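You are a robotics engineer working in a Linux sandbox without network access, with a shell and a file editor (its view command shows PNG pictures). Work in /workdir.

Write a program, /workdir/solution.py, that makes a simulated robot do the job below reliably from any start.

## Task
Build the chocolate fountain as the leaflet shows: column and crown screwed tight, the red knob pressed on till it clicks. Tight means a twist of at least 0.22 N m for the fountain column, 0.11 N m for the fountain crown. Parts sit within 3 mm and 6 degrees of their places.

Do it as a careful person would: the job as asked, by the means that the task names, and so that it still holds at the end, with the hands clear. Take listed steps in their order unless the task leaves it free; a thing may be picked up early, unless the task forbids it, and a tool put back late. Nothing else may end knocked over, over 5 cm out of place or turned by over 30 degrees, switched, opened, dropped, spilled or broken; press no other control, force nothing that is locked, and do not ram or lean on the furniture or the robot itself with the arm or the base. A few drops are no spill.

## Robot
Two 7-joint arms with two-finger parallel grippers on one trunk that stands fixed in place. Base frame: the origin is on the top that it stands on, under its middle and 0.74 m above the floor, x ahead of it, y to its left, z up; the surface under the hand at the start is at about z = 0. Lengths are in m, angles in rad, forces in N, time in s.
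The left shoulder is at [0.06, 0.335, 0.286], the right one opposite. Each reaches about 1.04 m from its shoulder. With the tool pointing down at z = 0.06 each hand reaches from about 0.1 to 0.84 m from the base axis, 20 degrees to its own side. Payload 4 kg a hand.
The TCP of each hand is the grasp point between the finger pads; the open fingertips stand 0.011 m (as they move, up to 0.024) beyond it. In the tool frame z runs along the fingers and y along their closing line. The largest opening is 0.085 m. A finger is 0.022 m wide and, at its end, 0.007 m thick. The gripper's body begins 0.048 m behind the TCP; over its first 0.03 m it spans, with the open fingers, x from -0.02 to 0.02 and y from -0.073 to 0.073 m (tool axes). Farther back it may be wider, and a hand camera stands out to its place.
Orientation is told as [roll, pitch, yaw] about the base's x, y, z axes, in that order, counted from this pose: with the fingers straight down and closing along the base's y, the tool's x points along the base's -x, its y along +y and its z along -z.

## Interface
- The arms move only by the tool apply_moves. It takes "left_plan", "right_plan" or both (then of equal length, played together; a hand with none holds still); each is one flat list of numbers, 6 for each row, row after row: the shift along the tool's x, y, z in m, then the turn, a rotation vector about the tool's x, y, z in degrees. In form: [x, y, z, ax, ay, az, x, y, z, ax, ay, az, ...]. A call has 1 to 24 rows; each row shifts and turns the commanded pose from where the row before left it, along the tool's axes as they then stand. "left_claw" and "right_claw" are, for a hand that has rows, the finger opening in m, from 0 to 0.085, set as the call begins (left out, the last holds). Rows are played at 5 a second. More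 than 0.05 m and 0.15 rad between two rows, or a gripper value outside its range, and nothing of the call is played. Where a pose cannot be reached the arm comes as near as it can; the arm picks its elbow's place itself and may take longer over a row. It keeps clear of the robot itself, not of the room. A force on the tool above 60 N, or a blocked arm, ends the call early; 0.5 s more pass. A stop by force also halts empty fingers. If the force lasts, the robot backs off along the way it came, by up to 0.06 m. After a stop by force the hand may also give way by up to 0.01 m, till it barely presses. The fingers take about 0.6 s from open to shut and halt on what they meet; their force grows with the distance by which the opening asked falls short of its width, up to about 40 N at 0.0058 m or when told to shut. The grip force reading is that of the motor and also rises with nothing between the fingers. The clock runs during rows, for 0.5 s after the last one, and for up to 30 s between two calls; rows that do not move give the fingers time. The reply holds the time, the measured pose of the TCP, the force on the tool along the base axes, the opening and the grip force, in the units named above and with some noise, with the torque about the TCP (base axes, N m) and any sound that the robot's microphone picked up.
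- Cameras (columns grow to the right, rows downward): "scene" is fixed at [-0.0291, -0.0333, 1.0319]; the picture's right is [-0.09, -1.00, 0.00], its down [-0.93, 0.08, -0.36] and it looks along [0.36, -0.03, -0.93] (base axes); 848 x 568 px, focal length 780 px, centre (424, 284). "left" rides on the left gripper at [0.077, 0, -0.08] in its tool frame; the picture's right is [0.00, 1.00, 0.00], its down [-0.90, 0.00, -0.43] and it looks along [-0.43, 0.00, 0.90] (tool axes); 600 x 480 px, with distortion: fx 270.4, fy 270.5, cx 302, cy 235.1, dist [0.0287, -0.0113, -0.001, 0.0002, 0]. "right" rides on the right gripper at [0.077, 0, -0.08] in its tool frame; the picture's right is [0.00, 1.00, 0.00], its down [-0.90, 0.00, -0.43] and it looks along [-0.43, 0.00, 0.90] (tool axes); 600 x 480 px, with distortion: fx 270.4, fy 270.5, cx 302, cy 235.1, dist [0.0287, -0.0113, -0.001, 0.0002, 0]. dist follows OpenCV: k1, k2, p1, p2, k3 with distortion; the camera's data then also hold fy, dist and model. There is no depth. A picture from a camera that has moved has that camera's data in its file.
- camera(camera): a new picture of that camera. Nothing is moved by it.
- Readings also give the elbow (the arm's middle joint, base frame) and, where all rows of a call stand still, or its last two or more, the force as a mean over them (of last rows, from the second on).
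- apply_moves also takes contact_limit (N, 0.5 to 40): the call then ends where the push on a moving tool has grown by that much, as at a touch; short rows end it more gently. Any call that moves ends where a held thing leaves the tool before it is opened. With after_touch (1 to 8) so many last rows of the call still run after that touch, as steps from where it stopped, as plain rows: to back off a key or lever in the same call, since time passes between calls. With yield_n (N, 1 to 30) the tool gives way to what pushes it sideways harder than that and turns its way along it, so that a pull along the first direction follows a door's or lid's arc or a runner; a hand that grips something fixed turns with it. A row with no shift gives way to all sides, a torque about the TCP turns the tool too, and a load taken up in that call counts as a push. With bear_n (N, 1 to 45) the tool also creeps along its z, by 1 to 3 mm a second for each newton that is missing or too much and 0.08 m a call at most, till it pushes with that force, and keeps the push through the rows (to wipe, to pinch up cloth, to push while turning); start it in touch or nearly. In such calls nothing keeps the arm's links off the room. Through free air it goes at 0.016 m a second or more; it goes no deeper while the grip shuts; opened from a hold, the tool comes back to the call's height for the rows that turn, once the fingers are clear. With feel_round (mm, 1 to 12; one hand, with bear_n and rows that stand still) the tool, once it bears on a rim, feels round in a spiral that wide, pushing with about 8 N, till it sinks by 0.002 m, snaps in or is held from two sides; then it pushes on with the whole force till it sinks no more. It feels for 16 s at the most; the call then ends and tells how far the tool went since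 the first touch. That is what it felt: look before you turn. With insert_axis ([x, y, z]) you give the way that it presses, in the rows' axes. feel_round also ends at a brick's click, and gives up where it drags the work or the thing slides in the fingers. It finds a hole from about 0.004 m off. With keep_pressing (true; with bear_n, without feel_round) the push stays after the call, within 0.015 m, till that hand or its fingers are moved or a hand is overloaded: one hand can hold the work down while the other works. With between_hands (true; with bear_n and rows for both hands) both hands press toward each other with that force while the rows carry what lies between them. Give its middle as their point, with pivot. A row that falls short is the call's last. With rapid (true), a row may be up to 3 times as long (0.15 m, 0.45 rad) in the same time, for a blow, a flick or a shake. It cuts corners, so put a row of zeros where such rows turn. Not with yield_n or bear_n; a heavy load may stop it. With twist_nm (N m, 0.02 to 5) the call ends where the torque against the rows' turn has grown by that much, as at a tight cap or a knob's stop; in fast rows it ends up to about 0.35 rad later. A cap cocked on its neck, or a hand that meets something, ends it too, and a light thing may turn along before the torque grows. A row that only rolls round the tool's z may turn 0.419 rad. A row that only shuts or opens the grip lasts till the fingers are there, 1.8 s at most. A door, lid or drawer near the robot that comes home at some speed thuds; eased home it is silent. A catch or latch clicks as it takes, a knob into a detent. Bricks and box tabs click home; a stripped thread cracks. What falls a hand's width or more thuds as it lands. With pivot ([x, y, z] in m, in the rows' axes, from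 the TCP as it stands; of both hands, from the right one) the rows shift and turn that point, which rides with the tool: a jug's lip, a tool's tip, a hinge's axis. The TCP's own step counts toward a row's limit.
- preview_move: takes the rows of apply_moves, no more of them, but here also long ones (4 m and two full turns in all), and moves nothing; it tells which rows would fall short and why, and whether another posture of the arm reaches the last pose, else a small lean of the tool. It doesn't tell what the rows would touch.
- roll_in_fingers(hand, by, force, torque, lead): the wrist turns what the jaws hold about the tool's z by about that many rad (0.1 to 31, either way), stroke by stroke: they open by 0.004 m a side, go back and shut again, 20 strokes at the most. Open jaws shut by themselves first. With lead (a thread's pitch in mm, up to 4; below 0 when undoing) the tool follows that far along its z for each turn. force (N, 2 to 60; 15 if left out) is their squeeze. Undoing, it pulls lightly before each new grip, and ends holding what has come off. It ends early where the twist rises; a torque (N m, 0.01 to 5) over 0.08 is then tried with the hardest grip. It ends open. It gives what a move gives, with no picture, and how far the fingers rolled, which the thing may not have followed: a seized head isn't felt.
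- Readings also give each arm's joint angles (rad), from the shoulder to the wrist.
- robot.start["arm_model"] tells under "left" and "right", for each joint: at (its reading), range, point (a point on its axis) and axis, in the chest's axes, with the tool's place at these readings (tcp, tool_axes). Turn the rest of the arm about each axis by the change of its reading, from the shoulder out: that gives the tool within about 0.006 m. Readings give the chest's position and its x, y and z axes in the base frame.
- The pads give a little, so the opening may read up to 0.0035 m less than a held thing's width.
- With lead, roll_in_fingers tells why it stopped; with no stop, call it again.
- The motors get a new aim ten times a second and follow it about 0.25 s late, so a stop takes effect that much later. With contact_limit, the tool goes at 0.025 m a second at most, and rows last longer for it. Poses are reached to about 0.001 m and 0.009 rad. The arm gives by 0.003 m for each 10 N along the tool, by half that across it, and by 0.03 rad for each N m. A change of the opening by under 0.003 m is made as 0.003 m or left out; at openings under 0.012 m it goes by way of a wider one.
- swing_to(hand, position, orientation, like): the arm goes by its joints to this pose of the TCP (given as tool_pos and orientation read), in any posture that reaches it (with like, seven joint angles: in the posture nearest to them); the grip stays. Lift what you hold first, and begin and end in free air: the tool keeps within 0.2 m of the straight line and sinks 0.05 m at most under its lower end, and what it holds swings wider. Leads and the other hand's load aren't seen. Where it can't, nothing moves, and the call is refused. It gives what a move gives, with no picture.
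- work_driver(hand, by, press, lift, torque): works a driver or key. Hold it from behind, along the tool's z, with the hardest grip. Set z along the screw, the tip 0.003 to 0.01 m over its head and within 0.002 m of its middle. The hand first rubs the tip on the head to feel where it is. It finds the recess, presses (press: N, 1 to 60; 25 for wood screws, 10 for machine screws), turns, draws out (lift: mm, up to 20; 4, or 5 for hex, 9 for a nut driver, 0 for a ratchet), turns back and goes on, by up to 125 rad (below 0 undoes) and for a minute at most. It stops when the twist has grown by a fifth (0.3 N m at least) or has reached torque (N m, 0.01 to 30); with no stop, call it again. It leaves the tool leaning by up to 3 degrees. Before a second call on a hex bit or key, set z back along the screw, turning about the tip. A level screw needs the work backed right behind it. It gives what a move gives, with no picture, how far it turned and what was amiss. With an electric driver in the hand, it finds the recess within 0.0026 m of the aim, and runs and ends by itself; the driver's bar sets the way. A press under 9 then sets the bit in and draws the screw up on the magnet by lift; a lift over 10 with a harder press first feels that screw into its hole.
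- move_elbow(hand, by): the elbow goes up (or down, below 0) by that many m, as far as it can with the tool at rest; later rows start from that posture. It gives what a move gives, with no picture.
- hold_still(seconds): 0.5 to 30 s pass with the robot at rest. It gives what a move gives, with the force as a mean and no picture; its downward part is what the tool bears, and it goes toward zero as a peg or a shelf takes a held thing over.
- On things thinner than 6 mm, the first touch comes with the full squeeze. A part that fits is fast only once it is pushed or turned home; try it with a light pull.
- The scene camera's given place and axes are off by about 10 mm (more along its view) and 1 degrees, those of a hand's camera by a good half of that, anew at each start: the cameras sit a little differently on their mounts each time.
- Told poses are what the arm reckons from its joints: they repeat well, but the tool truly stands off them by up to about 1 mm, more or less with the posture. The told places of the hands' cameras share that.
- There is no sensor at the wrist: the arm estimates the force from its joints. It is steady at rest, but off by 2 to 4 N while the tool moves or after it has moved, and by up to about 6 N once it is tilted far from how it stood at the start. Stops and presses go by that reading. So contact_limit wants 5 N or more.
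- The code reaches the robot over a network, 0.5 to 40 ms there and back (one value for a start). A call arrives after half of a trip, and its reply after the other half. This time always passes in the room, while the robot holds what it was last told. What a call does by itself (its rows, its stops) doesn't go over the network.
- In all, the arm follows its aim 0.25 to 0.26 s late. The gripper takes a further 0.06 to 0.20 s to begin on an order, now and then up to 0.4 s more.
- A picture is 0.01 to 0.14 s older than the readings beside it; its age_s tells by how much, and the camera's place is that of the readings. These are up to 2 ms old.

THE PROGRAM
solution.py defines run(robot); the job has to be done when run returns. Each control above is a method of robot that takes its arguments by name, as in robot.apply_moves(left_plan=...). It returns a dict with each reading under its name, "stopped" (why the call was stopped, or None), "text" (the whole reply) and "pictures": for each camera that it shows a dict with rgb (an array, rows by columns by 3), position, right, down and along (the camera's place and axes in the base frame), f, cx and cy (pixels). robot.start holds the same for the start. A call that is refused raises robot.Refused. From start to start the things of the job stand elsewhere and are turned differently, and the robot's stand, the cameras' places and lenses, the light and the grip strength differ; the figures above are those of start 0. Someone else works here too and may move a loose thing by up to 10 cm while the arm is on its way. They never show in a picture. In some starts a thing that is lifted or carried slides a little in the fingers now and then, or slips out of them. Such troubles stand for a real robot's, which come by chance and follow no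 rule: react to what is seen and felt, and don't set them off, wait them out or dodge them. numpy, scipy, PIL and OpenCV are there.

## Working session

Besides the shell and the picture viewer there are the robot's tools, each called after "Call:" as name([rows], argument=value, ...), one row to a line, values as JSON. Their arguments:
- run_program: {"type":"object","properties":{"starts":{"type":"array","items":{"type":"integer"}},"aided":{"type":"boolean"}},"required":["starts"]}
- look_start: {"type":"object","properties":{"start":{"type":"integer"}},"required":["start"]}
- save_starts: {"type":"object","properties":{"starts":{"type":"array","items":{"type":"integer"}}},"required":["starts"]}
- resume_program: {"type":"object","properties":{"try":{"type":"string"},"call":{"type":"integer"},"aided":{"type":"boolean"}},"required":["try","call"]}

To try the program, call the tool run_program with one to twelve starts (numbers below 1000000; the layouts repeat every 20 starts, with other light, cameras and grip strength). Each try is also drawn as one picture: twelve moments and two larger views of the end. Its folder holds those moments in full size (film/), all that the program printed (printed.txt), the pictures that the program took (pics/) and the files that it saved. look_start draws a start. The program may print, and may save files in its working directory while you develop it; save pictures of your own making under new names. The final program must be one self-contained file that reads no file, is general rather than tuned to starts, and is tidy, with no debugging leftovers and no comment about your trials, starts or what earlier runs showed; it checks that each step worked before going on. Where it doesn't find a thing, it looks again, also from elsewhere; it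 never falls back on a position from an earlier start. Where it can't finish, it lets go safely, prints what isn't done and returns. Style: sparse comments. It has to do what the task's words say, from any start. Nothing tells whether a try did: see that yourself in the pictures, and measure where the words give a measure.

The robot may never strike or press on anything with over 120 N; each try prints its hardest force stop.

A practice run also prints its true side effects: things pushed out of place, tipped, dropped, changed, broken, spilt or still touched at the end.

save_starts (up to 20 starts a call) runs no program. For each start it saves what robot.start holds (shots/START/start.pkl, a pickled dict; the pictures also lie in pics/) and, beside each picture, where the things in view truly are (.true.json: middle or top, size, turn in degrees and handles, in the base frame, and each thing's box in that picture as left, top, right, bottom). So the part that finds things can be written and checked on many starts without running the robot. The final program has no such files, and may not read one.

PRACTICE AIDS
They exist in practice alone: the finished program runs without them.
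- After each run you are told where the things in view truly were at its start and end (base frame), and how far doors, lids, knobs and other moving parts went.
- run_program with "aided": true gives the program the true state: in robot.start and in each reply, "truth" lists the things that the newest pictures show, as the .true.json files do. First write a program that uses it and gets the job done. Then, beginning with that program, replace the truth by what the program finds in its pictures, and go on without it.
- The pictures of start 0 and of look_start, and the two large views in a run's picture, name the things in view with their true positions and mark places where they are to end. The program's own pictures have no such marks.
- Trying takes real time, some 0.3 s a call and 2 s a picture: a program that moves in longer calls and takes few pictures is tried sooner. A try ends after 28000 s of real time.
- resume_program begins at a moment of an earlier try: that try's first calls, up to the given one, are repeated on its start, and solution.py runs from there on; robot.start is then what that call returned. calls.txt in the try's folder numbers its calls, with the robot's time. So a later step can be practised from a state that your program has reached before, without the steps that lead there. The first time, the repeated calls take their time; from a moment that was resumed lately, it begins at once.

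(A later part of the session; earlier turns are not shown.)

```bash
cd /workdir; sed -n '/^== put_on basin/,$p' runs/017_start0/printed.txt | cut -c1-230 | head -150
```

```text
== put_on basin cpu 31
  #37 110s l swing<swing<travel p[0.4406 0.115  0.2434] o[-10.6   1.7 -67.6] F[-0.3, -0.2, -0.9] w0.0852 q[ 0.4  0.5  0.   1.5 -0.1  1.3 -2.3] dq 0.03 
  #38 112s l swing<swing<travel p[0.4784 0.2908 0.235 ] o[-21.4  -0.2 -44.9] F[1.0, -1.7, 0.8] w0.0852 q[-0.1  0.5  0.   1.5 -0.3  1.5 -2.2] dq 0.04 
  #39 114s l grip<pick<put_on p[0.4783 0.2907 0.2351] o[-21.4  -0.2 -45. ] F[0.9, -1.8, 0.8] w0.0256 q[-0.1  0.5  0.   1.5 -0.3  1.5 -2.2] 
  #40 116s l go<pick<put_on p[0.4774 0.291  0.0766] o[-21.5  -0.2 -45. ] F[0.9, -1.1, -1.1] w0.0256 q[-0.1  0.7  0.   1.7 -0.3  1.1 -2.1] 
     fit v[10] locate<pick basin: 0.80 [0.4039 0.2168 0.0046] ax[0.003 0.002] err [-0.1 -1.2  0.6] tilt 0
  #43 118s l go<settle<pick p[0.4776 0.2918 0.0781] o[-21.4  -0.2 -44.9] F[0.4, -1.5, -1.6] w0.0256 q[-0.1  0.7  0.   1.7 -0.3  1.1 -2.1] 
  #44 118s l go<settle<pick p[0.4786 0.2913 0.0784] o[-21.4  -0.2 -44.9] F[0.2, -1.3, -1.0] w0.0256 q[-0.1  0.7  0.   1.6 -0.3  1.1 -2.1] 
  #45 120s l go<pick<put_on p[0.4683 0.2819 0.0446] o[-21.4  -0.2 -45. ] F[1.3, 0.1, 1.8] w0.0256 q[-0.1  0.8  0.   1.7 -0.3  1.  -2.1] 
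     fit v[11] locate<pick basin: 0.80 [0.4039 0.2169 0.0048] ax[0.003 0.002] err [-0.1 -1.1  0.8] tilt 0
  #48 123s l grip<pick<put_on p[0.4683 0.2811 0.0449] o[-21.3  -0.1 -44.9] F[0.4, -1.0, 1.6] w0.0068 q[-0.1  0.8  0.   1.7 -0.3  1.  -2.1] 
  #49 124s l go<pick<put_on p[0.4683 0.2821 0.0804] o[-21.2  -0.2 -45. ] F[1.9, 0.2, -4.5] w0.0068 q[-0.1  0.7  0.   1.7 -0.3  1.  -2.1] 
     fit v[12] in_hand<pick basin: 0.84 [0.4039 0.218  0.0396] ax[0.004 0.005] err [-0.  -0.9  0.6] tilt 0
  #52 127s l go<rise<pick p[0.469  0.2813 0.2522] o[-21.2  -0.2 -45. ] F[-0.3, 0.0, -3.0] w0.0068 q[-0.   0.5  0.   1.5 -0.3  1.5 -2.2] 
  #53 132s l swing<swing<travel p[0.3419 0.2724 0.3229] o[ -17.2    1.3 -150. ] F[2.3, 0.5, -3.6] w0.0068 q[ 0.4  0.1 -0.   1.7  0.2  1.5 -1. ] dq 0.11 
  #54 135s l swing<swing<travel p[ 0.3293 -0.0425  0.2507] o[-20.3  -0.3 104.9] F[0.6, 2.1, -6.2] w0.0068 q[ 1.2  0.4 -0.   1.7  0.4  1.1 -0. ] dq 0.02 
     fit v[13] in_hand<put_on basin: 0.62 [ 0.4174 -0.0196  0.209 ] ax[0.003 0.006] err [ 0.4  0.5 -0. ] tilt 0
     fit v[13] locate<put_on base: 0.55 [ 0.4128 -0.0983 -0.0009] ax[ 0.    -0.003] err [ 0.8 -0.4 -1.4] tilt 0
  #57 138s l go<settle<line_up p[ 0.3249 -0.1211  0.2512] o[-20.9   0.  104.9] F[1.5, 2.7, -2.9] w0.0068 q[ 1.2  0.5 -0.   1.4  0.4  1.2 -0.1] 
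  #58 139s l go<settle<line_up p[ 0.3249 -0.1213  0.2526] o[-20.9   0.1 104.9] F[1.5, 3.0, -3.5] w0.0068 q[ 1.2  0.5 -0.   1.4  0.4  1.2 -0.1] 
  #59 139s l go<settle<line_up p[ 0.3251 -0.1198  0.2517] o[-20.9   0.1 104.9] F[1.1, 2.4, -3.5] w0.0068 q[ 1.2  0.5 -0.   1.4  0.4  1.2 -0.1] 
  #60 140s l go<settle<line_up p[ 0.3252 -0.1212  0.2525] o[-20.9   0.1 104.9] F[1.2, 2.3, -3.5] w0.0068 q[ 1.2  0.5 -0.   1.4  0.4  1.2 -0.1] 
  #61 141s l go<lower<put_on p[ 0.3245 -0.1201  0.1326] o[-20.9   0.1 104.9] F[0.4, 2.9, -3.2] w0.0068 q[ 1.2  0.7 -0.   1.6  0.5  0.9 -0.2] 
     fit v[14] in_hand<put_on basin: 0.65 [ 0.4123 -0.0978  0.0915] ax[0.006 0.004] err [ 0.4  0.3 -0.5] tilt 0
  #64 143s l go<settle<line_up p[ 0.3253 -0.1211  0.1333] o[-20.9   0.1 104.9] F[0.9, 2.9, -4.1] w0.0068 q[ 1.2  0.7 -0.   1.6  0.5  0.9 -0.2] 
  #65 144s l go<settle<line_up p[ 0.3254 -0.1196  0.1333] o[-20.9   0.1 104.9] F[1.1, 2.4, -4.6] w0.0068 q[ 1.2  0.7 -0.   1.6  0.5  0.9 -0.2] 
  #66 145s l go<settle<line_up p[ 0.3241 -0.1208  0.1327] o[-20.9   0.1 104.9] F[2.0, 2.5, -4.6] w0.0068 q[ 1.2  0.7 -0.   1.6  0.5  0.9 -0.2] 
  #67 146s l go<settle<line_up p[ 0.3251 -0.1206  0.1329] o[-20.9   0.1 104.9] F[1.8, 2.5, -5.2] w0.0068 q[ 1.2  0.7 -0.   1.6  0.5  0.9 -0.2] 
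  #68 148s l lower<insert<put_on p[ 0.3256 -0.1208  0.112 ] o[-20.9   0.1 104.9] F[-1.8, 1.5, -4.4] w0.0068 q[ 1.2  0.7 -0.   1.6  0.5  0.9 -0.3] >> ['stopped in row 8 (left hand): the force on the tool changed by as much as was a
  #69 149s l lower<insert<put_on p[ 0.325  -0.1204  0.0959] o[-20.8  -0.1 104.9] F[-0.2, 3.7, -3.1] w0.0068 q[ 1.2  0.7  0.   1.6  0.5  0.8 -0.3] >> ['stopped in row 5 (left hand): the force on the tool changed by as much as was a
  #70 151s l release<put_on<run p[ 0.3249 -0.1205  0.0969] o[-20.8  -0.1 104.9] F[0.1, 3.5, -1.8] w0.0264 q[ 1.2  0.7  0.   1.6  0.5  0.9 -0.3] 
  #71 152s l go<release<put_on p[ 0.3119 -0.1237  0.1302] o[-20.8   0.  104.9] F[0.7, 2.2, -3.9] w0.0264 q[ 1.3  0.7 -0.   1.6  0.5  0.9 -0.3] 
     fit v[15] release<put_on basin: 0.73 [ 0.4128 -0.0981  0.0547] ax[-0.  0.] err [-0.2  1.  -0.3] tilt 0
== put_on column cpu 33
  #74 155s l go<rise<swing p[ 0.3118 -0.1238  0.2349] o[-20.7   0.  104.9] F[1.1, 1.7, -2.5] w0.0264 q[ 1.2  0.5 -0.1  1.4  0.4  1.2 -0.1] 
  #75 159s l swing<swing<travel p[0.4389 0.0652 0.2349] o[   0.     0.  -149.9] F[0.6, 0.6, -0.4] w0.0264 q[ 0.6  0.4  0.   1.6 -0.   1.2 -1.1] dq 0.03 
  #76 161s l grip<pick<put_on p[0.4388 0.0651 0.2348] o[   0.     0.  -149.9] F[0.7, 0.4, -0.5] w0.0605 q[ 0.6  0.4  0.   1.6 -0.   1.2 -1.1] 
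  #77 162s l go<pick<put_on p[0.439  0.0663 0.1922] o[   0.     0.  -149.9] F[1.5, 1.8, -1.2] w0.0605 q[ 0.6  0.5  0.   1.6 -0.   1.  -1.1] 
     fit v[16] locate<pick column: 0.65 [0.4383 0.066  0.0042] ax[0.002 0.   ] err [-0.6  0.  -0.3] tilt 0
  #80 165s l go<pick<put_on p[0.4384 0.0657 0.1489] o[   0.     0.  -149.9] F[2.1, -0.3, -1.6] w0.0605 q[ 0.6  0.5  0.   1.7 -0.   0.9 -1.1] 
     fit v[17] locate<pick column: 0.64 [0.4378 0.0659 0.004 ] ax[0.005 0.002] err [-0.8  0.  -0.5] tilt 0
  #83 168s l grip<pick<put_on p[0.4385 0.0657 0.1493] o[   0.1    0.  -149.9] F[2.0, -0.1, -1.5] w0.0335 q[ 0.6  0.5  0.   1.7 -0.   0.9 -1.1] 
  #84 169s l go<pick<put_on p[0.4388 0.0655 0.1847] o[   0.1    0.  -149.9] F[1.0, 1.6, -2.8] w0.0335 q[ 0.6  0.5  0.   1.6 -0.   1.  -1.1] 
     fit v[18] in_hand<pick column: 0.61 [0.4382 0.0658 0.0386] ax[ 0.002 -0.003] err [-0.6 -0.4 -0.9] tilt 0
  #87 172s l go<rise<pick p[0.4381 0.0657 0.3565] o[   0.     0.  -149.9] F[-1.9, 0.4, -3.3] w0.0335 q[ 0.6  0.4  0.   1.3 -0.   1.5 -1.1] 
  #88 174s l swing<swing<travel p[ 0.3374 -0.0785  0.356 ] o[  0.5   0.  165.1] F[0.9, 2.2, -2.5] w0.0335 q[ 1.   0.4 -0.   1.1  0.   1.6 -0.7] dq 0.03 
     fit v[19] in_hand<put_on column: 0.61 [ 0.3372 -0.0794  0.2102] ax[0.003 0.007] err [-0.6  0.  -0.3] tilt 0
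     fit v[19] locate<put_on stack2: 0.76 [ 0.4121 -0.0984 -0.0007] ax[ 0.    -0.002] err [ 0.1 -0.5 -1.2] tilt 0
  #91 177s l go<settle<line_up p[ 0.4134 -0.0971  0.3556] o[  0.   -0.1 165.2] F[0.6, 0.8, -2.9] w0.0331 q[ 0.9  0.6 -0.   0.8  0.   1.7 -0.6] 
  #92 178s l go<settle<line_up p[ 0.4115 -0.0994  0.3554] o[  0.    0.  165.2] F[1.2, 1.4, -3.1] w0.0331 q[ 0.9  0.6 -0.   0.8  0.   1.7 -0.6] 
  #93 178s l go<settle<line_up p[ 0.4117 -0.0982  0.3551] o[  0.    0.  165.2] F[0.3, 0.7, -2.8] w0.0331 q[ 0.9  0.6 -0.   0.8  0.   1.7 -0.6] 
  #94 180s l go<lower<put_on p[ 0.4118 -0.0996  0.2372] o[  0.    0.  165.2] F[1.2, 0.0, -1.6] w0.0331 q[ 0.9  0.6 -0.   1.2  0.   1.3 -0.6] 
     fit v[20] in_hand<put_on column: 0.64 [ 0.4124 -0.0998  0.0882] ax[-0.005  0.004] err [-1.   0.5 -1.3] tilt 0
  #97 182s l go<settle<line_up p[ 0.4118 -0.0983  0.2378] o[  0.    0.  165.2] F[1.6, 0.4, -2.4] w0.0331 q[ 0.9  0.6 -0.   1.2  0.   1.3 -0.6] 
  #98 182s l go<settle<line_up p[ 0.4107 -0.0985  0.2373] o[  0.    0.  165.2] F[2.0, -0.6, -2.3] w0.0331 q[ 0.9  0.6 -0.   1.2  0.   1.3 -0.6] 
  #99 183s l go<settle<line_up p[ 0.4121 -0.0974  0.2371] o[  0.    0.  165.2] F[1.6, -0.8, -2.0] w0.0331 q[ 0.9  0.6 -0.   1.2  0.   1.3 -0.6] 
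  #100 184s l go<settle<line_up p[ 0.4109 -0.0984  0.2375] o[  0.    0.  165.2] F[1.5, 0.2, -1.9] w0.0331 q[ 0.9  0.6 -0.   1.2  0.   1.3 -0.6] 
  #101 186s l lower<insert<put_on p[ 0.4108 -0.0983  0.2124] o[  0.   -0.1 165.2] F[1.0, 1.2, 2.1] w0.0331 q[ 0.9  0.7 -0.   1.2  0.   1.3 -0.6] >> ['stopped in row 8 (left hand): the force on the tool changed by as much as was as
  #102 187s l release<put_on<run p[ 0.4108 -0.0984  0.2134] o[  0.    0.  165.2] F[1.7, 1.2, 1.4] w0.0601 q[ 0.9  0.7 -0.   1.2  0.   1.3 -0.6] 
  #103 188s l go<release<put_on p[ 0.4103 -0.0978  0.2555] o[  0.    0.  165.2] F[2.2, 1.2, -1.7] w0.0601 q[ 0.9  0.6 -0.   1.2  0.   1.4 -0.6] 
     fit v[21] release<put_on column: 0.65 [ 0.411  -0.0983  0.064 ] ax[ 0.001 -0.001] err [-1.  -0.3 -0.5] tilt 0
== screw column cpu 35
  #106 195s l swing<swing<travel p[ 0.4112 -0.0987  0.2736] o[  -0.1   -0.1 -104.9] F[1.2, 1.1, -1.0] w0.0601 q[ 0.9  0.6  0.   1.1 -0.   1.4 -2.2] dq 0.03 
  #107 196s l go<come_over<screw p[ 0.4124 -0.0988  0.2524] o[  -0.2    0.  -104.9] F[2.1, 2.8, 1.2] w0.0601 q[ 0.9  0.6  0.   1.1 -0.   1.4 -2.2] 
     fit v[22] locate<come_over stack3: 0.66 [ 0.4118 -0.0987  0.0002] ax[-0.003 -0.002] err [-0.3 -0.8 -0.3] tilt 0
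     fit v[22] come_over<screw column: 0.63 [ 0.4111 -0.099   0.064 ] ax[ 0.002 -0.001] err [-0.8 -1.  -0.5] tilt 0
  #110 198s l go<settle<screw p[ 0.4114 -0.0987  0.2525] o[  -0.1    0.  -104.9] F[2.3, 2.7, 0.6] w0.0601 q[ 0.9  0.6  0.   1.2 -0.   1.4 -2.2] 
  #111 200s l go<screw<run p[ 0.4112 -0.0993  0.2094] o[  -0.2    0.  -104.9] F[0.5, -0.2, 2.2] w0.0601 q[ 0.9  0.7  0.   1.2 -0.   1.2 -2.2] 
  #112 211s l screw<run<run p[ 0.4121 -0.0981  0.2076] o[ 0.   0.  14.3] F[0.7, 2.5, -2.4] w0.0508 q[ 0.5  0.8 -0.8  1.2  0.5  1.3  1.6] >> ['fingers rolled: 4.206', 'strokes: 2']
  #113 214s l screw<run<run p[ 0.4119 -0.0992  0.2077] o[   0.2    0.  -126.3] F[-0.2, 1.8, -0.8] w0.0601 q[ 1.4  0.9  1.3  1.3 -0.9  1.5 -1.2] 
  #114 216s l go<settle<screw p[ 0.4118 -0.0991  0.2072] o[  -0.2    0.3 -105.1] F[1.4, 1.1, -0.9] w0.0601 q[ 1.4  0.9  1.3  1.3 -0.9  1.6 -1.6] 
  #115 226s l screw<run<run p[ 0.4113 -0.0985  0.2049] o[ 0.   0.1 14.4] F[2.0, 0.0, -0.8] w0.0512 q[ 0.7  0.7 -0.4  1.2  0.2  1.3  1.8] >> ['fingers rolled: 4.206', 'strokes: 2']
  #116 230s l screw<run<run p[ 0.411  -0.0979  0.2053] o[  -0.2   -0.2 -115.6] F[0.1, 1.2, -0.5] w0.0601 q[ 1.4  0.8  1.   1.3 -0.7  1.4 -1.5] 
  #117 232s l go<settle<screw p[ 0.4121 -0.099   0.2052] o[   0.1    0.3 -105.2] F[0.9, 1.3, 0.1] w0.0601 q[ 1.4  0.8  1.   1.3 -0.7  1.4 -1.7] 
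  #118 232s l go<settle<screw p[ 0.4108 -0.0993  0.2049] o[   0.1    0.3 -105.3] F[1.3, 1.3, 0.0] w0.0601 q[ 1.4  0.8  1.   1.3 -0.7  1.4 -1.7] 
  #119 233s l go<settle<screw p[ 0.412  -0.0994  0.2051] o[   0.1    0.3 -105.3] F[0.7, 1.6, -1.1] w0.0601 q[ 1.4  0.8  1.   1.3 -0.7  1.4 -1.7] 
  #120 234s l go<settle<screw p[ 0.4107 -0.0997  0.2048] o[   0.1    0.3 -105.3] F[0.6, 1.2, -0.6] w0.0601 q[ 1.4  0.8  1.   1.3 -0.7  1.4 -1.7] 
  #121 244s l screw<run<run p[ 0.4129 -0.0982  0.2033] o[ 0.  -0.2 14.2] F[1.9, 0.2, -1.0] w0.0512 q[ 0.6  0.7 -0.5  1.2  0.3  1.3  1.8] >> ['fingers rolled: 4.206', 'strokes: 2']
  #122 248s l screw<run<run p[ 0.413  -0.0981  0.2034] o[   0.1    0.1 -118.5] F[2.1, 3.0, 0.3] w0.0601 q[ 1.3  0.8  0.8  1.3 -0.6  1.3 -1.6] 
  #123 249s l go<settle<screw p[ 0.4102 -0.0994  0.2037] o[  -0.3   -0.1 -105. ] F[1.4, 1.0, 0.2] w0.0601 q[ 1.3  0.8  0.9  1.3 -0.6  1.4 -1.8] 
  #124 250s l go<settle<screw p[ 0.4113 -0.0993  0.2035] o[  -0.3   -0.1 -105.1] F[1.0, 1.4, -0.6] w0.0601 q[ 1.3  0.8  0.9  1.3 -0.6  1.4 -1.8] 
  #125 262s l screw<run<run p[ 0.4108 -0.0994  0.2034] o[  -0.1   -0.1 -112.4] F[1.4, 0.9, 0.1] w0.0508 q[ 1.3  0.8  0.8  1.3 -0.6  1.3 -1.7] >> ['fingers rolled: 0.035', 'strokes: 2', 'stopped: the twist at the wrist rose to the 
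  #126 264s l grip<screw<run p[ 0.4109 -0.0994  0.2033] o[  -0.1   -0.1 -112.4] F[1.4, 1.0, 0.1] w0.0601 q[ 1.3  0.8  0.8  1.3 -0.6  1.3 -1.7] 
  #127 265s l go<screw<run p[ 0.4113 -0.0992  0.2534] o[  -0.1    0.  -112.4] F[1.9, 1.3, -1.8] w0.0601 q[ 1.3  0.7  0.9  1.2 -0.5  1.5 -1.7] 
== put_on auger cpu 36
  #128 268s l swing<swing<travel p[0.3345 0.0903 0.2525] o[  -0.2  -20.3 -104.7] F[1.2, -2.4, -0.4] w0.0601 q[ 0.4  0.1  0.   2.  -0.4  1.  -1.5] dq 0.01 
  #129 270s l grip<pick<put_on p[0.3345 0.0902 0.2524] o[  -0.2  -20.3 -104.7] F[1.2, -2.5, -0.4] w0.0400 q[ 0.4  0.1  0.   2.  -0.4  1.  -1.5] 
  #130 270s l go<pick<put_on p[0.335  0.0919 0.2282] o[   0.   -20.2 -104.8] F[-0.4, 0.5, -0.6] w0.0400 q[ 0.4  0.2  0.   2.  -0.4  0.9 -1.5] 
     fit v[23] locate<pick auger: 0.67 [0.3254 0.0616 0.0051] ax[0.014 0.028] err [-2.4 -5.8 -1.9] tilt 0
  #133 272s l go<settle<pick p[0.3337 0.0888 0.2276] o[   0.1  -20.1 -104.8] F[1.6, 1.0, -1.0] w0.0400 q[ 0.4  0.2  0.   2.  -0.4  0.9 -1.5] 
  #134 275s l go<pick<put_on p[0.3289 0.0712 0.1789] o[   0.1  -20.2 -104.9] F[1.5, 1.3, 1.1] w0.0400 q[ 0.5  0.3 -0.   2.1 -0.5  0.8 -1.4] 
     fit v[24] locate<pick auger: 0.65 [0.3254 0.0612 0.0056] ax[0.012 0.023] err [-2.5 -6.7 -1.5] tilt 0
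  #137 277s l go<settle<pick p[0.328  0.069  0.1795] o[   0.1  -20.1 -104.9] F[1.8, 2.5, 0.8] w0.0400 q[ 0.5  0.3 -0.   2.1 -0.5  0.8 -1.4] 
  #138 278s l go<settle<pick p[0.329  0.0697 0.1793] o[   0.1  -20.1 -104.9] F[1.7, 1.6, 0.1] w0.0400 q[ 0.5  0.3 -0.   2.1 -0.5  0.8 -1.4] 
  #139 279s l grip<pick<put_on p[0.329  0.0698 0.1794] o[   0.1  -20.2 -104.9] F[1.7, 1.5, 0.5] w0.0120 q[ 0.5  0.3 -0.   2.1 -0.5  0.8 -1.4] 
  #140 281s l go<pick<put_on p[0.3294 0.0696 0.2144] o[   0.2  -20.1 -104.9] F[1.9, 1.7, -2.4] w0.0120 q[ 0.5  0.2 -0.   2.  -0.4  0.9 -1.5] 
     fit v[25] in_hand<pick auger: 0.66 [0.3264 0.0632 0.0404] ax[0.01  0.015] err [-2.8 -5.4 -1.6] tilt 0
  #143 284s l go<rise<pick p[0.3291 0.0698 0.4017] o[   0.1  -20.2 -104.9] F[1.2, 1.3, -1.4] w0.0120 q[ 0.5  0.1 -0.   1.6 -0.3  1.4 -1.8] 
  #144 286s l swing<swing<travel p[ 0.4099 -0.1139  0.4009] o[  0.6 -19.  -89.9] F[0.5, 1.6, -1.3] w0.0120 q[ 0.8  0.4  0.   1.1 -0.2  1.4 -2.3] dq 0.02 
     fit v[26] in_hand<put_on auger: 0.62 [ 0.4105 -0.1174  0.2282] ax[-0.001 -0.002] err [-0.6 -5.6 -0.8] tilt 1
     fit v[26] locate<put_on stack3: 0.72 [ 0.4113 -0.0991 -0.0001] ax[-0.001  0.001] err [-0.7 -1.1 -0.6] tilt 0
     fit v[26] seat<put_on column: 0.62 [ 0.4109 -0.0991  0.0579] ax[0.002 0.   ] err [-1.  -1.1 -0.6] tilt 0
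  #147 288s l go<settle<line_up p[ 0.4105 -0.0952  0.3998] o[  0.6 -19.1 -89.9] F[2.1, 1.0, -2.2] w0.0120 q[ 0.8  0.4  0.   1.1 -0.2  1.4 -2.3] 
  #148 289s l go<lower<put_on p[ 0.4105 -0.0956  0.3875] o[  0.6 -19.1 -90. ] F[0.7, 1.5, -0.7] w0.0120 q[ 0.8  0.4  0.   1.2 -0.2  1.4 -2.3] 
     fit v[27] in_hand<put_on auger: 0.62 [ 0.4111 -0.0991  0.2143] ax[-0.003 -0.002] err [-1.1 -5.2 -1.7] tilt 1
     fit v[27] seat<put_on column: 0.59 [ 0.4107 -0.0989  0.0578] ax[-0.001  0.   ] err [-1.4 -0.9 -0.7] tilt 0
  #151 291s l go<settle<line_up p[ 0.4094 -0.0956  0.3876] o[  0.6 -19.  -90. ] F[1.5, 1.8, -1.2] w0.0120 q[ 0.8  0.4  0.   1.2 -0.2  1.4 -2.3] 
  #152 292s l go<settle<line_up p[ 0.4104 -0.0956  0.3876] o[  0.6 -19.  -89.9] F[1.1, 2.0, -1.1] w0.0120 q[ 0.8  0.4  0.   1.2 -0.2  1.4 -2.3] 
  #153 293s l lower<insert<put_on p[ 0.41   -0.0957  0.3801] o[  0.5 -19.  -89.9] F[1.3, 1.5, 0.0] w0.0120 q[ 0.8  0.4  0.   1.2 -0.2  1.3 -2.3] >> ['stopped in row 5 (left hand): the force on the tool changed by as much as was as
  #154 294s l lower<insert<put_on p[ 0.4098 -0.0956  0.3802] o[  0.5 -19.  -89.9] F[1.3, 1.6, 0.0] w0.0120 q[ 0.8  0.4  0.   1.2 -0.2  1.3 -2.3] >> ['stopped in row 3 (left hand): the force on the tool changed by as much as was as
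  #155 295s l lower<insert<put_on p[ 0.4102 -0.0958  0.3801] o[  0.5 -19.  -89.9] F[1.2, 1.4, -0.1] w0.0120 q[ 0.8  0.4  0.   1.2 -0.2  1.3 -2.3] >> ['stopped in row 3 (left hand): the force on the tool changed by as much as was a
  #156 314s l insert<put_on<run p[ 0.4058 -0.0971  0.2996] o[  2.3 -20.7 -90.5] F[0.1, 2.3, -3.1] w0.0120 q[ 0.8  0.4  0.   1.5 -0.3  1.  -2.2] >> ['the left tool went since the first touch: [-0.0042, -0.0016, -0.0802]']
  #157 317s l lower<insert<put_on p[ 0.4075 -0.0962  0.265 ] o[  2.1 -20.7 -90.6] F[4.3, 0.9, -4.3] w0.0120 q[ 0.7  0.4 -0.   1.5 -0.3  0.9 -2.2] >> ['stopped in row 11 (left hand): the force on the tool changed by as much as was 
While trying to put on the auger: the auger did not go down to its seat.
  #158 318s l go<rise<back_off p[ 0.4065 -0.0972  0.4016] o[  2.1 -20.6 -90.7] F[1.1, 0.1, -4.3] w0.0120 q[ 0.8  0.4  0.   1.2 -0.3  1.3 -2.3] 
== put_on auger cpu 38
  #159 319s l swing<swing<travel p[ 0.4091 -0.1149  0.4007] o[  0.3 -19.2 -90. ] F[0.7, 3.2, -3.9] w0.0120 q[ 0.8  0.4  0.   1.1 -0.2  1.4 -2.3] dq 0.02 
     fit v[28] in_hand<put_on auger: 0.64 [ 0.4092 -0.1186  0.2278] ax[0.    0.002] err [-0.8 -5.5 -1.2] tilt 1
     fit v[28] locate<put_on stack3: 0.71 [ 0.4114 -0.099  -0.0001] ax[-0.001  0.001] err [-0.7 -1.  -0.6] tilt 0
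     fit v[28] seat<put_on column: 0.64 [ 0.4109 -0.099   0.0578] ax[0.001 0.001] err [-1.  -1.  -0.7] tilt 0
  #162 321s l go<settle<line_up p[ 0.4113 -0.094   0.3992] o[  0.3 -19.2 -90. ] F[0.3, -0.4, -1.8] w0.0120 q[ 0.8  0.4  0.   1.1 -0.3  1.4 -2.3] 
  #163 322s l go<settle<line_up p[ 0.4111 -0.0954  0.4003] o[  0.3 -19.2 -90. ] F[0.1, 0.0, -1.9] w0.0120 q[ 0.8  0.4  0.   1.1 -0.3  1.4 -2.3] 
  #164 323s l go<settle<line_up p[ 0.4112 -0.0942  0.3999] o[  0.3 -19.2 -90. ] F[0.0, -0.2, -1.2] w0.0120 q[ 0.8  0.4  0.   1.1 -0.3  1.4 -2.3] 
  #165 323s l go<settle<line_up p[ 0.411  -0.0955  0.4008] o[  0.3 -19.2 -90. ] F[0.3, 0.3, -1.6] w0.0120 q[ 0.8  0.4  0.   1.1 -0.3  1.4 -2.3] 
  #166 324s l go<lower<put_on p[ 0.4113 -0.0942  0.3882] o[  0.3 -19.2 -90. ] F[0.3, 1.2, -0.9] w0.0120 q[ 0.8  0.4  0.   1.2 -0.3  1.4 -2.3] 
     fit v[29] in_hand<put_on auger: 0.60 [ 0.4113 -0.0984  0.2147] ax[-0.     0.001] err [-0.7 -5.3 -1.3] tilt 1
     fit v[29] seat<put_on column: 0.59 [ 0.4107 -0.0989  0.058 ] ax[-0.  0.] err [-1.3 -0.9 -0.5] tilt 0
  #169 326s l go<settle<line_up p[ 0.4096 -0.0957  0.3875] o[  0.3 -19.2 -90. ] F[-0.1, 1.2, -0.9] w0.0120 q[ 0.8  0.4  0.   1.2 -0.3  1.4 -2.3] 
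  #170 327s l go<settle<line_up p[ 0.4109 -0.0947  0.3874] o[  0.3 -19.2 -90. ] F[-0.8, 1.1, -1.5] w0.0120 q[ 0.8  0.4  0.   1.2 -0.3  1.4 -2.3] 
  #171 328s l lower<insert<put_on p[ 0.4108 -0.0947  0.3797] o[  0.2 -19.2 -90. ] F[-0.4, 0.9, -0.1] w0.0120 q[ 0.8  0.4  0.   1.2 -0.3  1.3 -2.3] >> ['stopped in row 5 (left hand): the force on the tool changed by as much as was 
  #172 329s l lower<insert<put_on p[ 0.4106 -0.0946  0.3797] o[  0.3 -19.2 -90. ] F[-0.7, 0.8, -0.3] w0.0120 q[ 0.8  0.4  0.   1.2 -0.3  1.3 -2.3] >> ['stopped in row 3 (left hand): the force on the tool changed by as much as was 
  #173 331s l lower<insert<put_on p[ 0.4105 -0.0945  0.3797] o[  0.2 -19.1 -90. ] F[-0.5, 0.8, -0.4] w0.0120 q[ 0.8  0.4  0.   1.2 -0.3  1.3 -2.3] >> ['stopped in row 3 (left hand): the force on the tool changed by as much as was 
  #174 348s l insert<put_on<run p[ 0.411  -0.0954  0.3791] o[  0.5 -19.2 -90.6] F[-1.1, 0.8, 7.8] w0.0116 q[ 0.8  0.4  0.   1.2 -0.3  1.3 -2.3] >> ['the left tool went since the first touch: [0.0003, -0.0008, -0.0005]']
  #175 349s l lower<insert<put_on p[ 0.4118 -0.0945  0.379 ] o[  0.6 -19.7 -90.1] F[-0.4, 0.6, -0.1] w0.0116 q[ 0.8  0.4  0.   1.2 -0.3  1.3 -2.3] >> ['stopped in row 3 (left hand): the force on the tool changed by as much as was 
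While trying to put on the auger: the auger did not go down to its seat.
  #176 350s l go<rise<back_off p[ 0.4112 -0.0946  0.3995] o[  0.6 -19.1 -90.1] F[-0.7, 1.4, -2.0] w0.0116 q[ 0.8  0.4  0.   1.1 -0.3  1.4 -2.3] 
== put_on auger cpu 38
  #177 350s l swing<swing<travel p[ 0.4101 -0.1153  0.4001] o[  0.6 -19.1 -90.1] F[0.7, 2.3, -2.4] w0.0116 q[ 0.8  0.4  0.   1.1 -0.2  1.4 -2.3] dq 0.03 
     fit v[30] in_hand<put_on auger: 0.64 [ 0.4091 -0.1161  0.2277] ax[ 0.007 -0.016] err [-1.3 -5.5 -1.4] tilt 2
     fit v[30] locate<put_on stack3: 0.72 [ 0.4111 -0.099  -0.0002] ax[-0.002  0.001] err [-0.9 -1.  -0.7] tilt 0
     fit v[30] seat<put_on column: 0.64 [ 0.4106 -0.0989  0.0578] ax[0.001 0.001] err [-1.3 -0.9 -0.7] tilt 0
  #180 353s l go<settle<line_up p[ 0.4101 -0.094   0.3985] o[  0.8 -19.9 -90.3] F[-0.1, 0.6, -0.7] w0.0116 q[ 0.8  0.4  0.   1.2 -0.3  1.4 -2.3] 
  #181 353s l go<settle<line_up p[ 0.41   -0.0952  0.4004] o[  0.9 -19.9 -90.3] F[0.6, 1.6, -1.2] w0.0116 q[ 0.8  0.4  0.   1.1 -0.3  1.4 -2.3] 
  #182 354s l go<settle<line_up p[ 0.41   -0.0951  0.3987] o[  0.9 -19.9 -90.3] F[1.0, 2.1, -1.3] w0.0116 q[ 0.8  0.4  0.   1.1 -0.3  1.4 -2.3] 
  #183 355s l go<lower<put_on p[ 0.4098 -0.0949  0.3878] o[  0.9 -19.9 -90.2] F[-0.8, 2.7, 0.0] w0.0116 q[ 0.8  0.4  0.   1.2 -0.3  1.3 -2.3] 
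     fit v[31] in_hand<put_on auger: 0.62 [ 0.4113 -0.0989  0.216 ] ax[-0.007 -0.   ] err [-1.3 -5.  -1. ] tilt 1
     fit v[31] seat<put_on column: 0.61 [ 0.4105 -0.0992  0.0578] ax[-0.  0.] err [-1.5 -1.2 -0.7] tilt 0
  #186 357s l go<settle<line_up p[ 0.4091 -0.095   0.3878] o[  0.9 -19.9 -90.3] F[0.0, 2.5, -0.7] w0.0116 q[ 0.8  0.4  0.   1.2 -0.3  1.3 -2.3] 
  #187 358s l lower<insert<put_on p[ 0.4088 -0.0954  0.379 ] o[  0.8 -19.8 -90.2] F[-1.9, 2.7, 0.3] w0.0116 q[ 0.8  0.4  0.   1.2 -0.3  1.3 -2.3] >> ['stopped in row 5 (left hand): the force on the tool changed by as much as was a
  #188 359s l lower<insert<put_on p[ 0.4086 -0.0953  0.3789] o[  0.8 -19.8 -90.2] F[-1.4, 2.0, -0.1] w0.0116 q[ 0.8  0.4  0.   1.2 -0.3  1.3 -2.3] >> ['stopped in row 3 (left hand): the force on the tool changed by as much as was 
```

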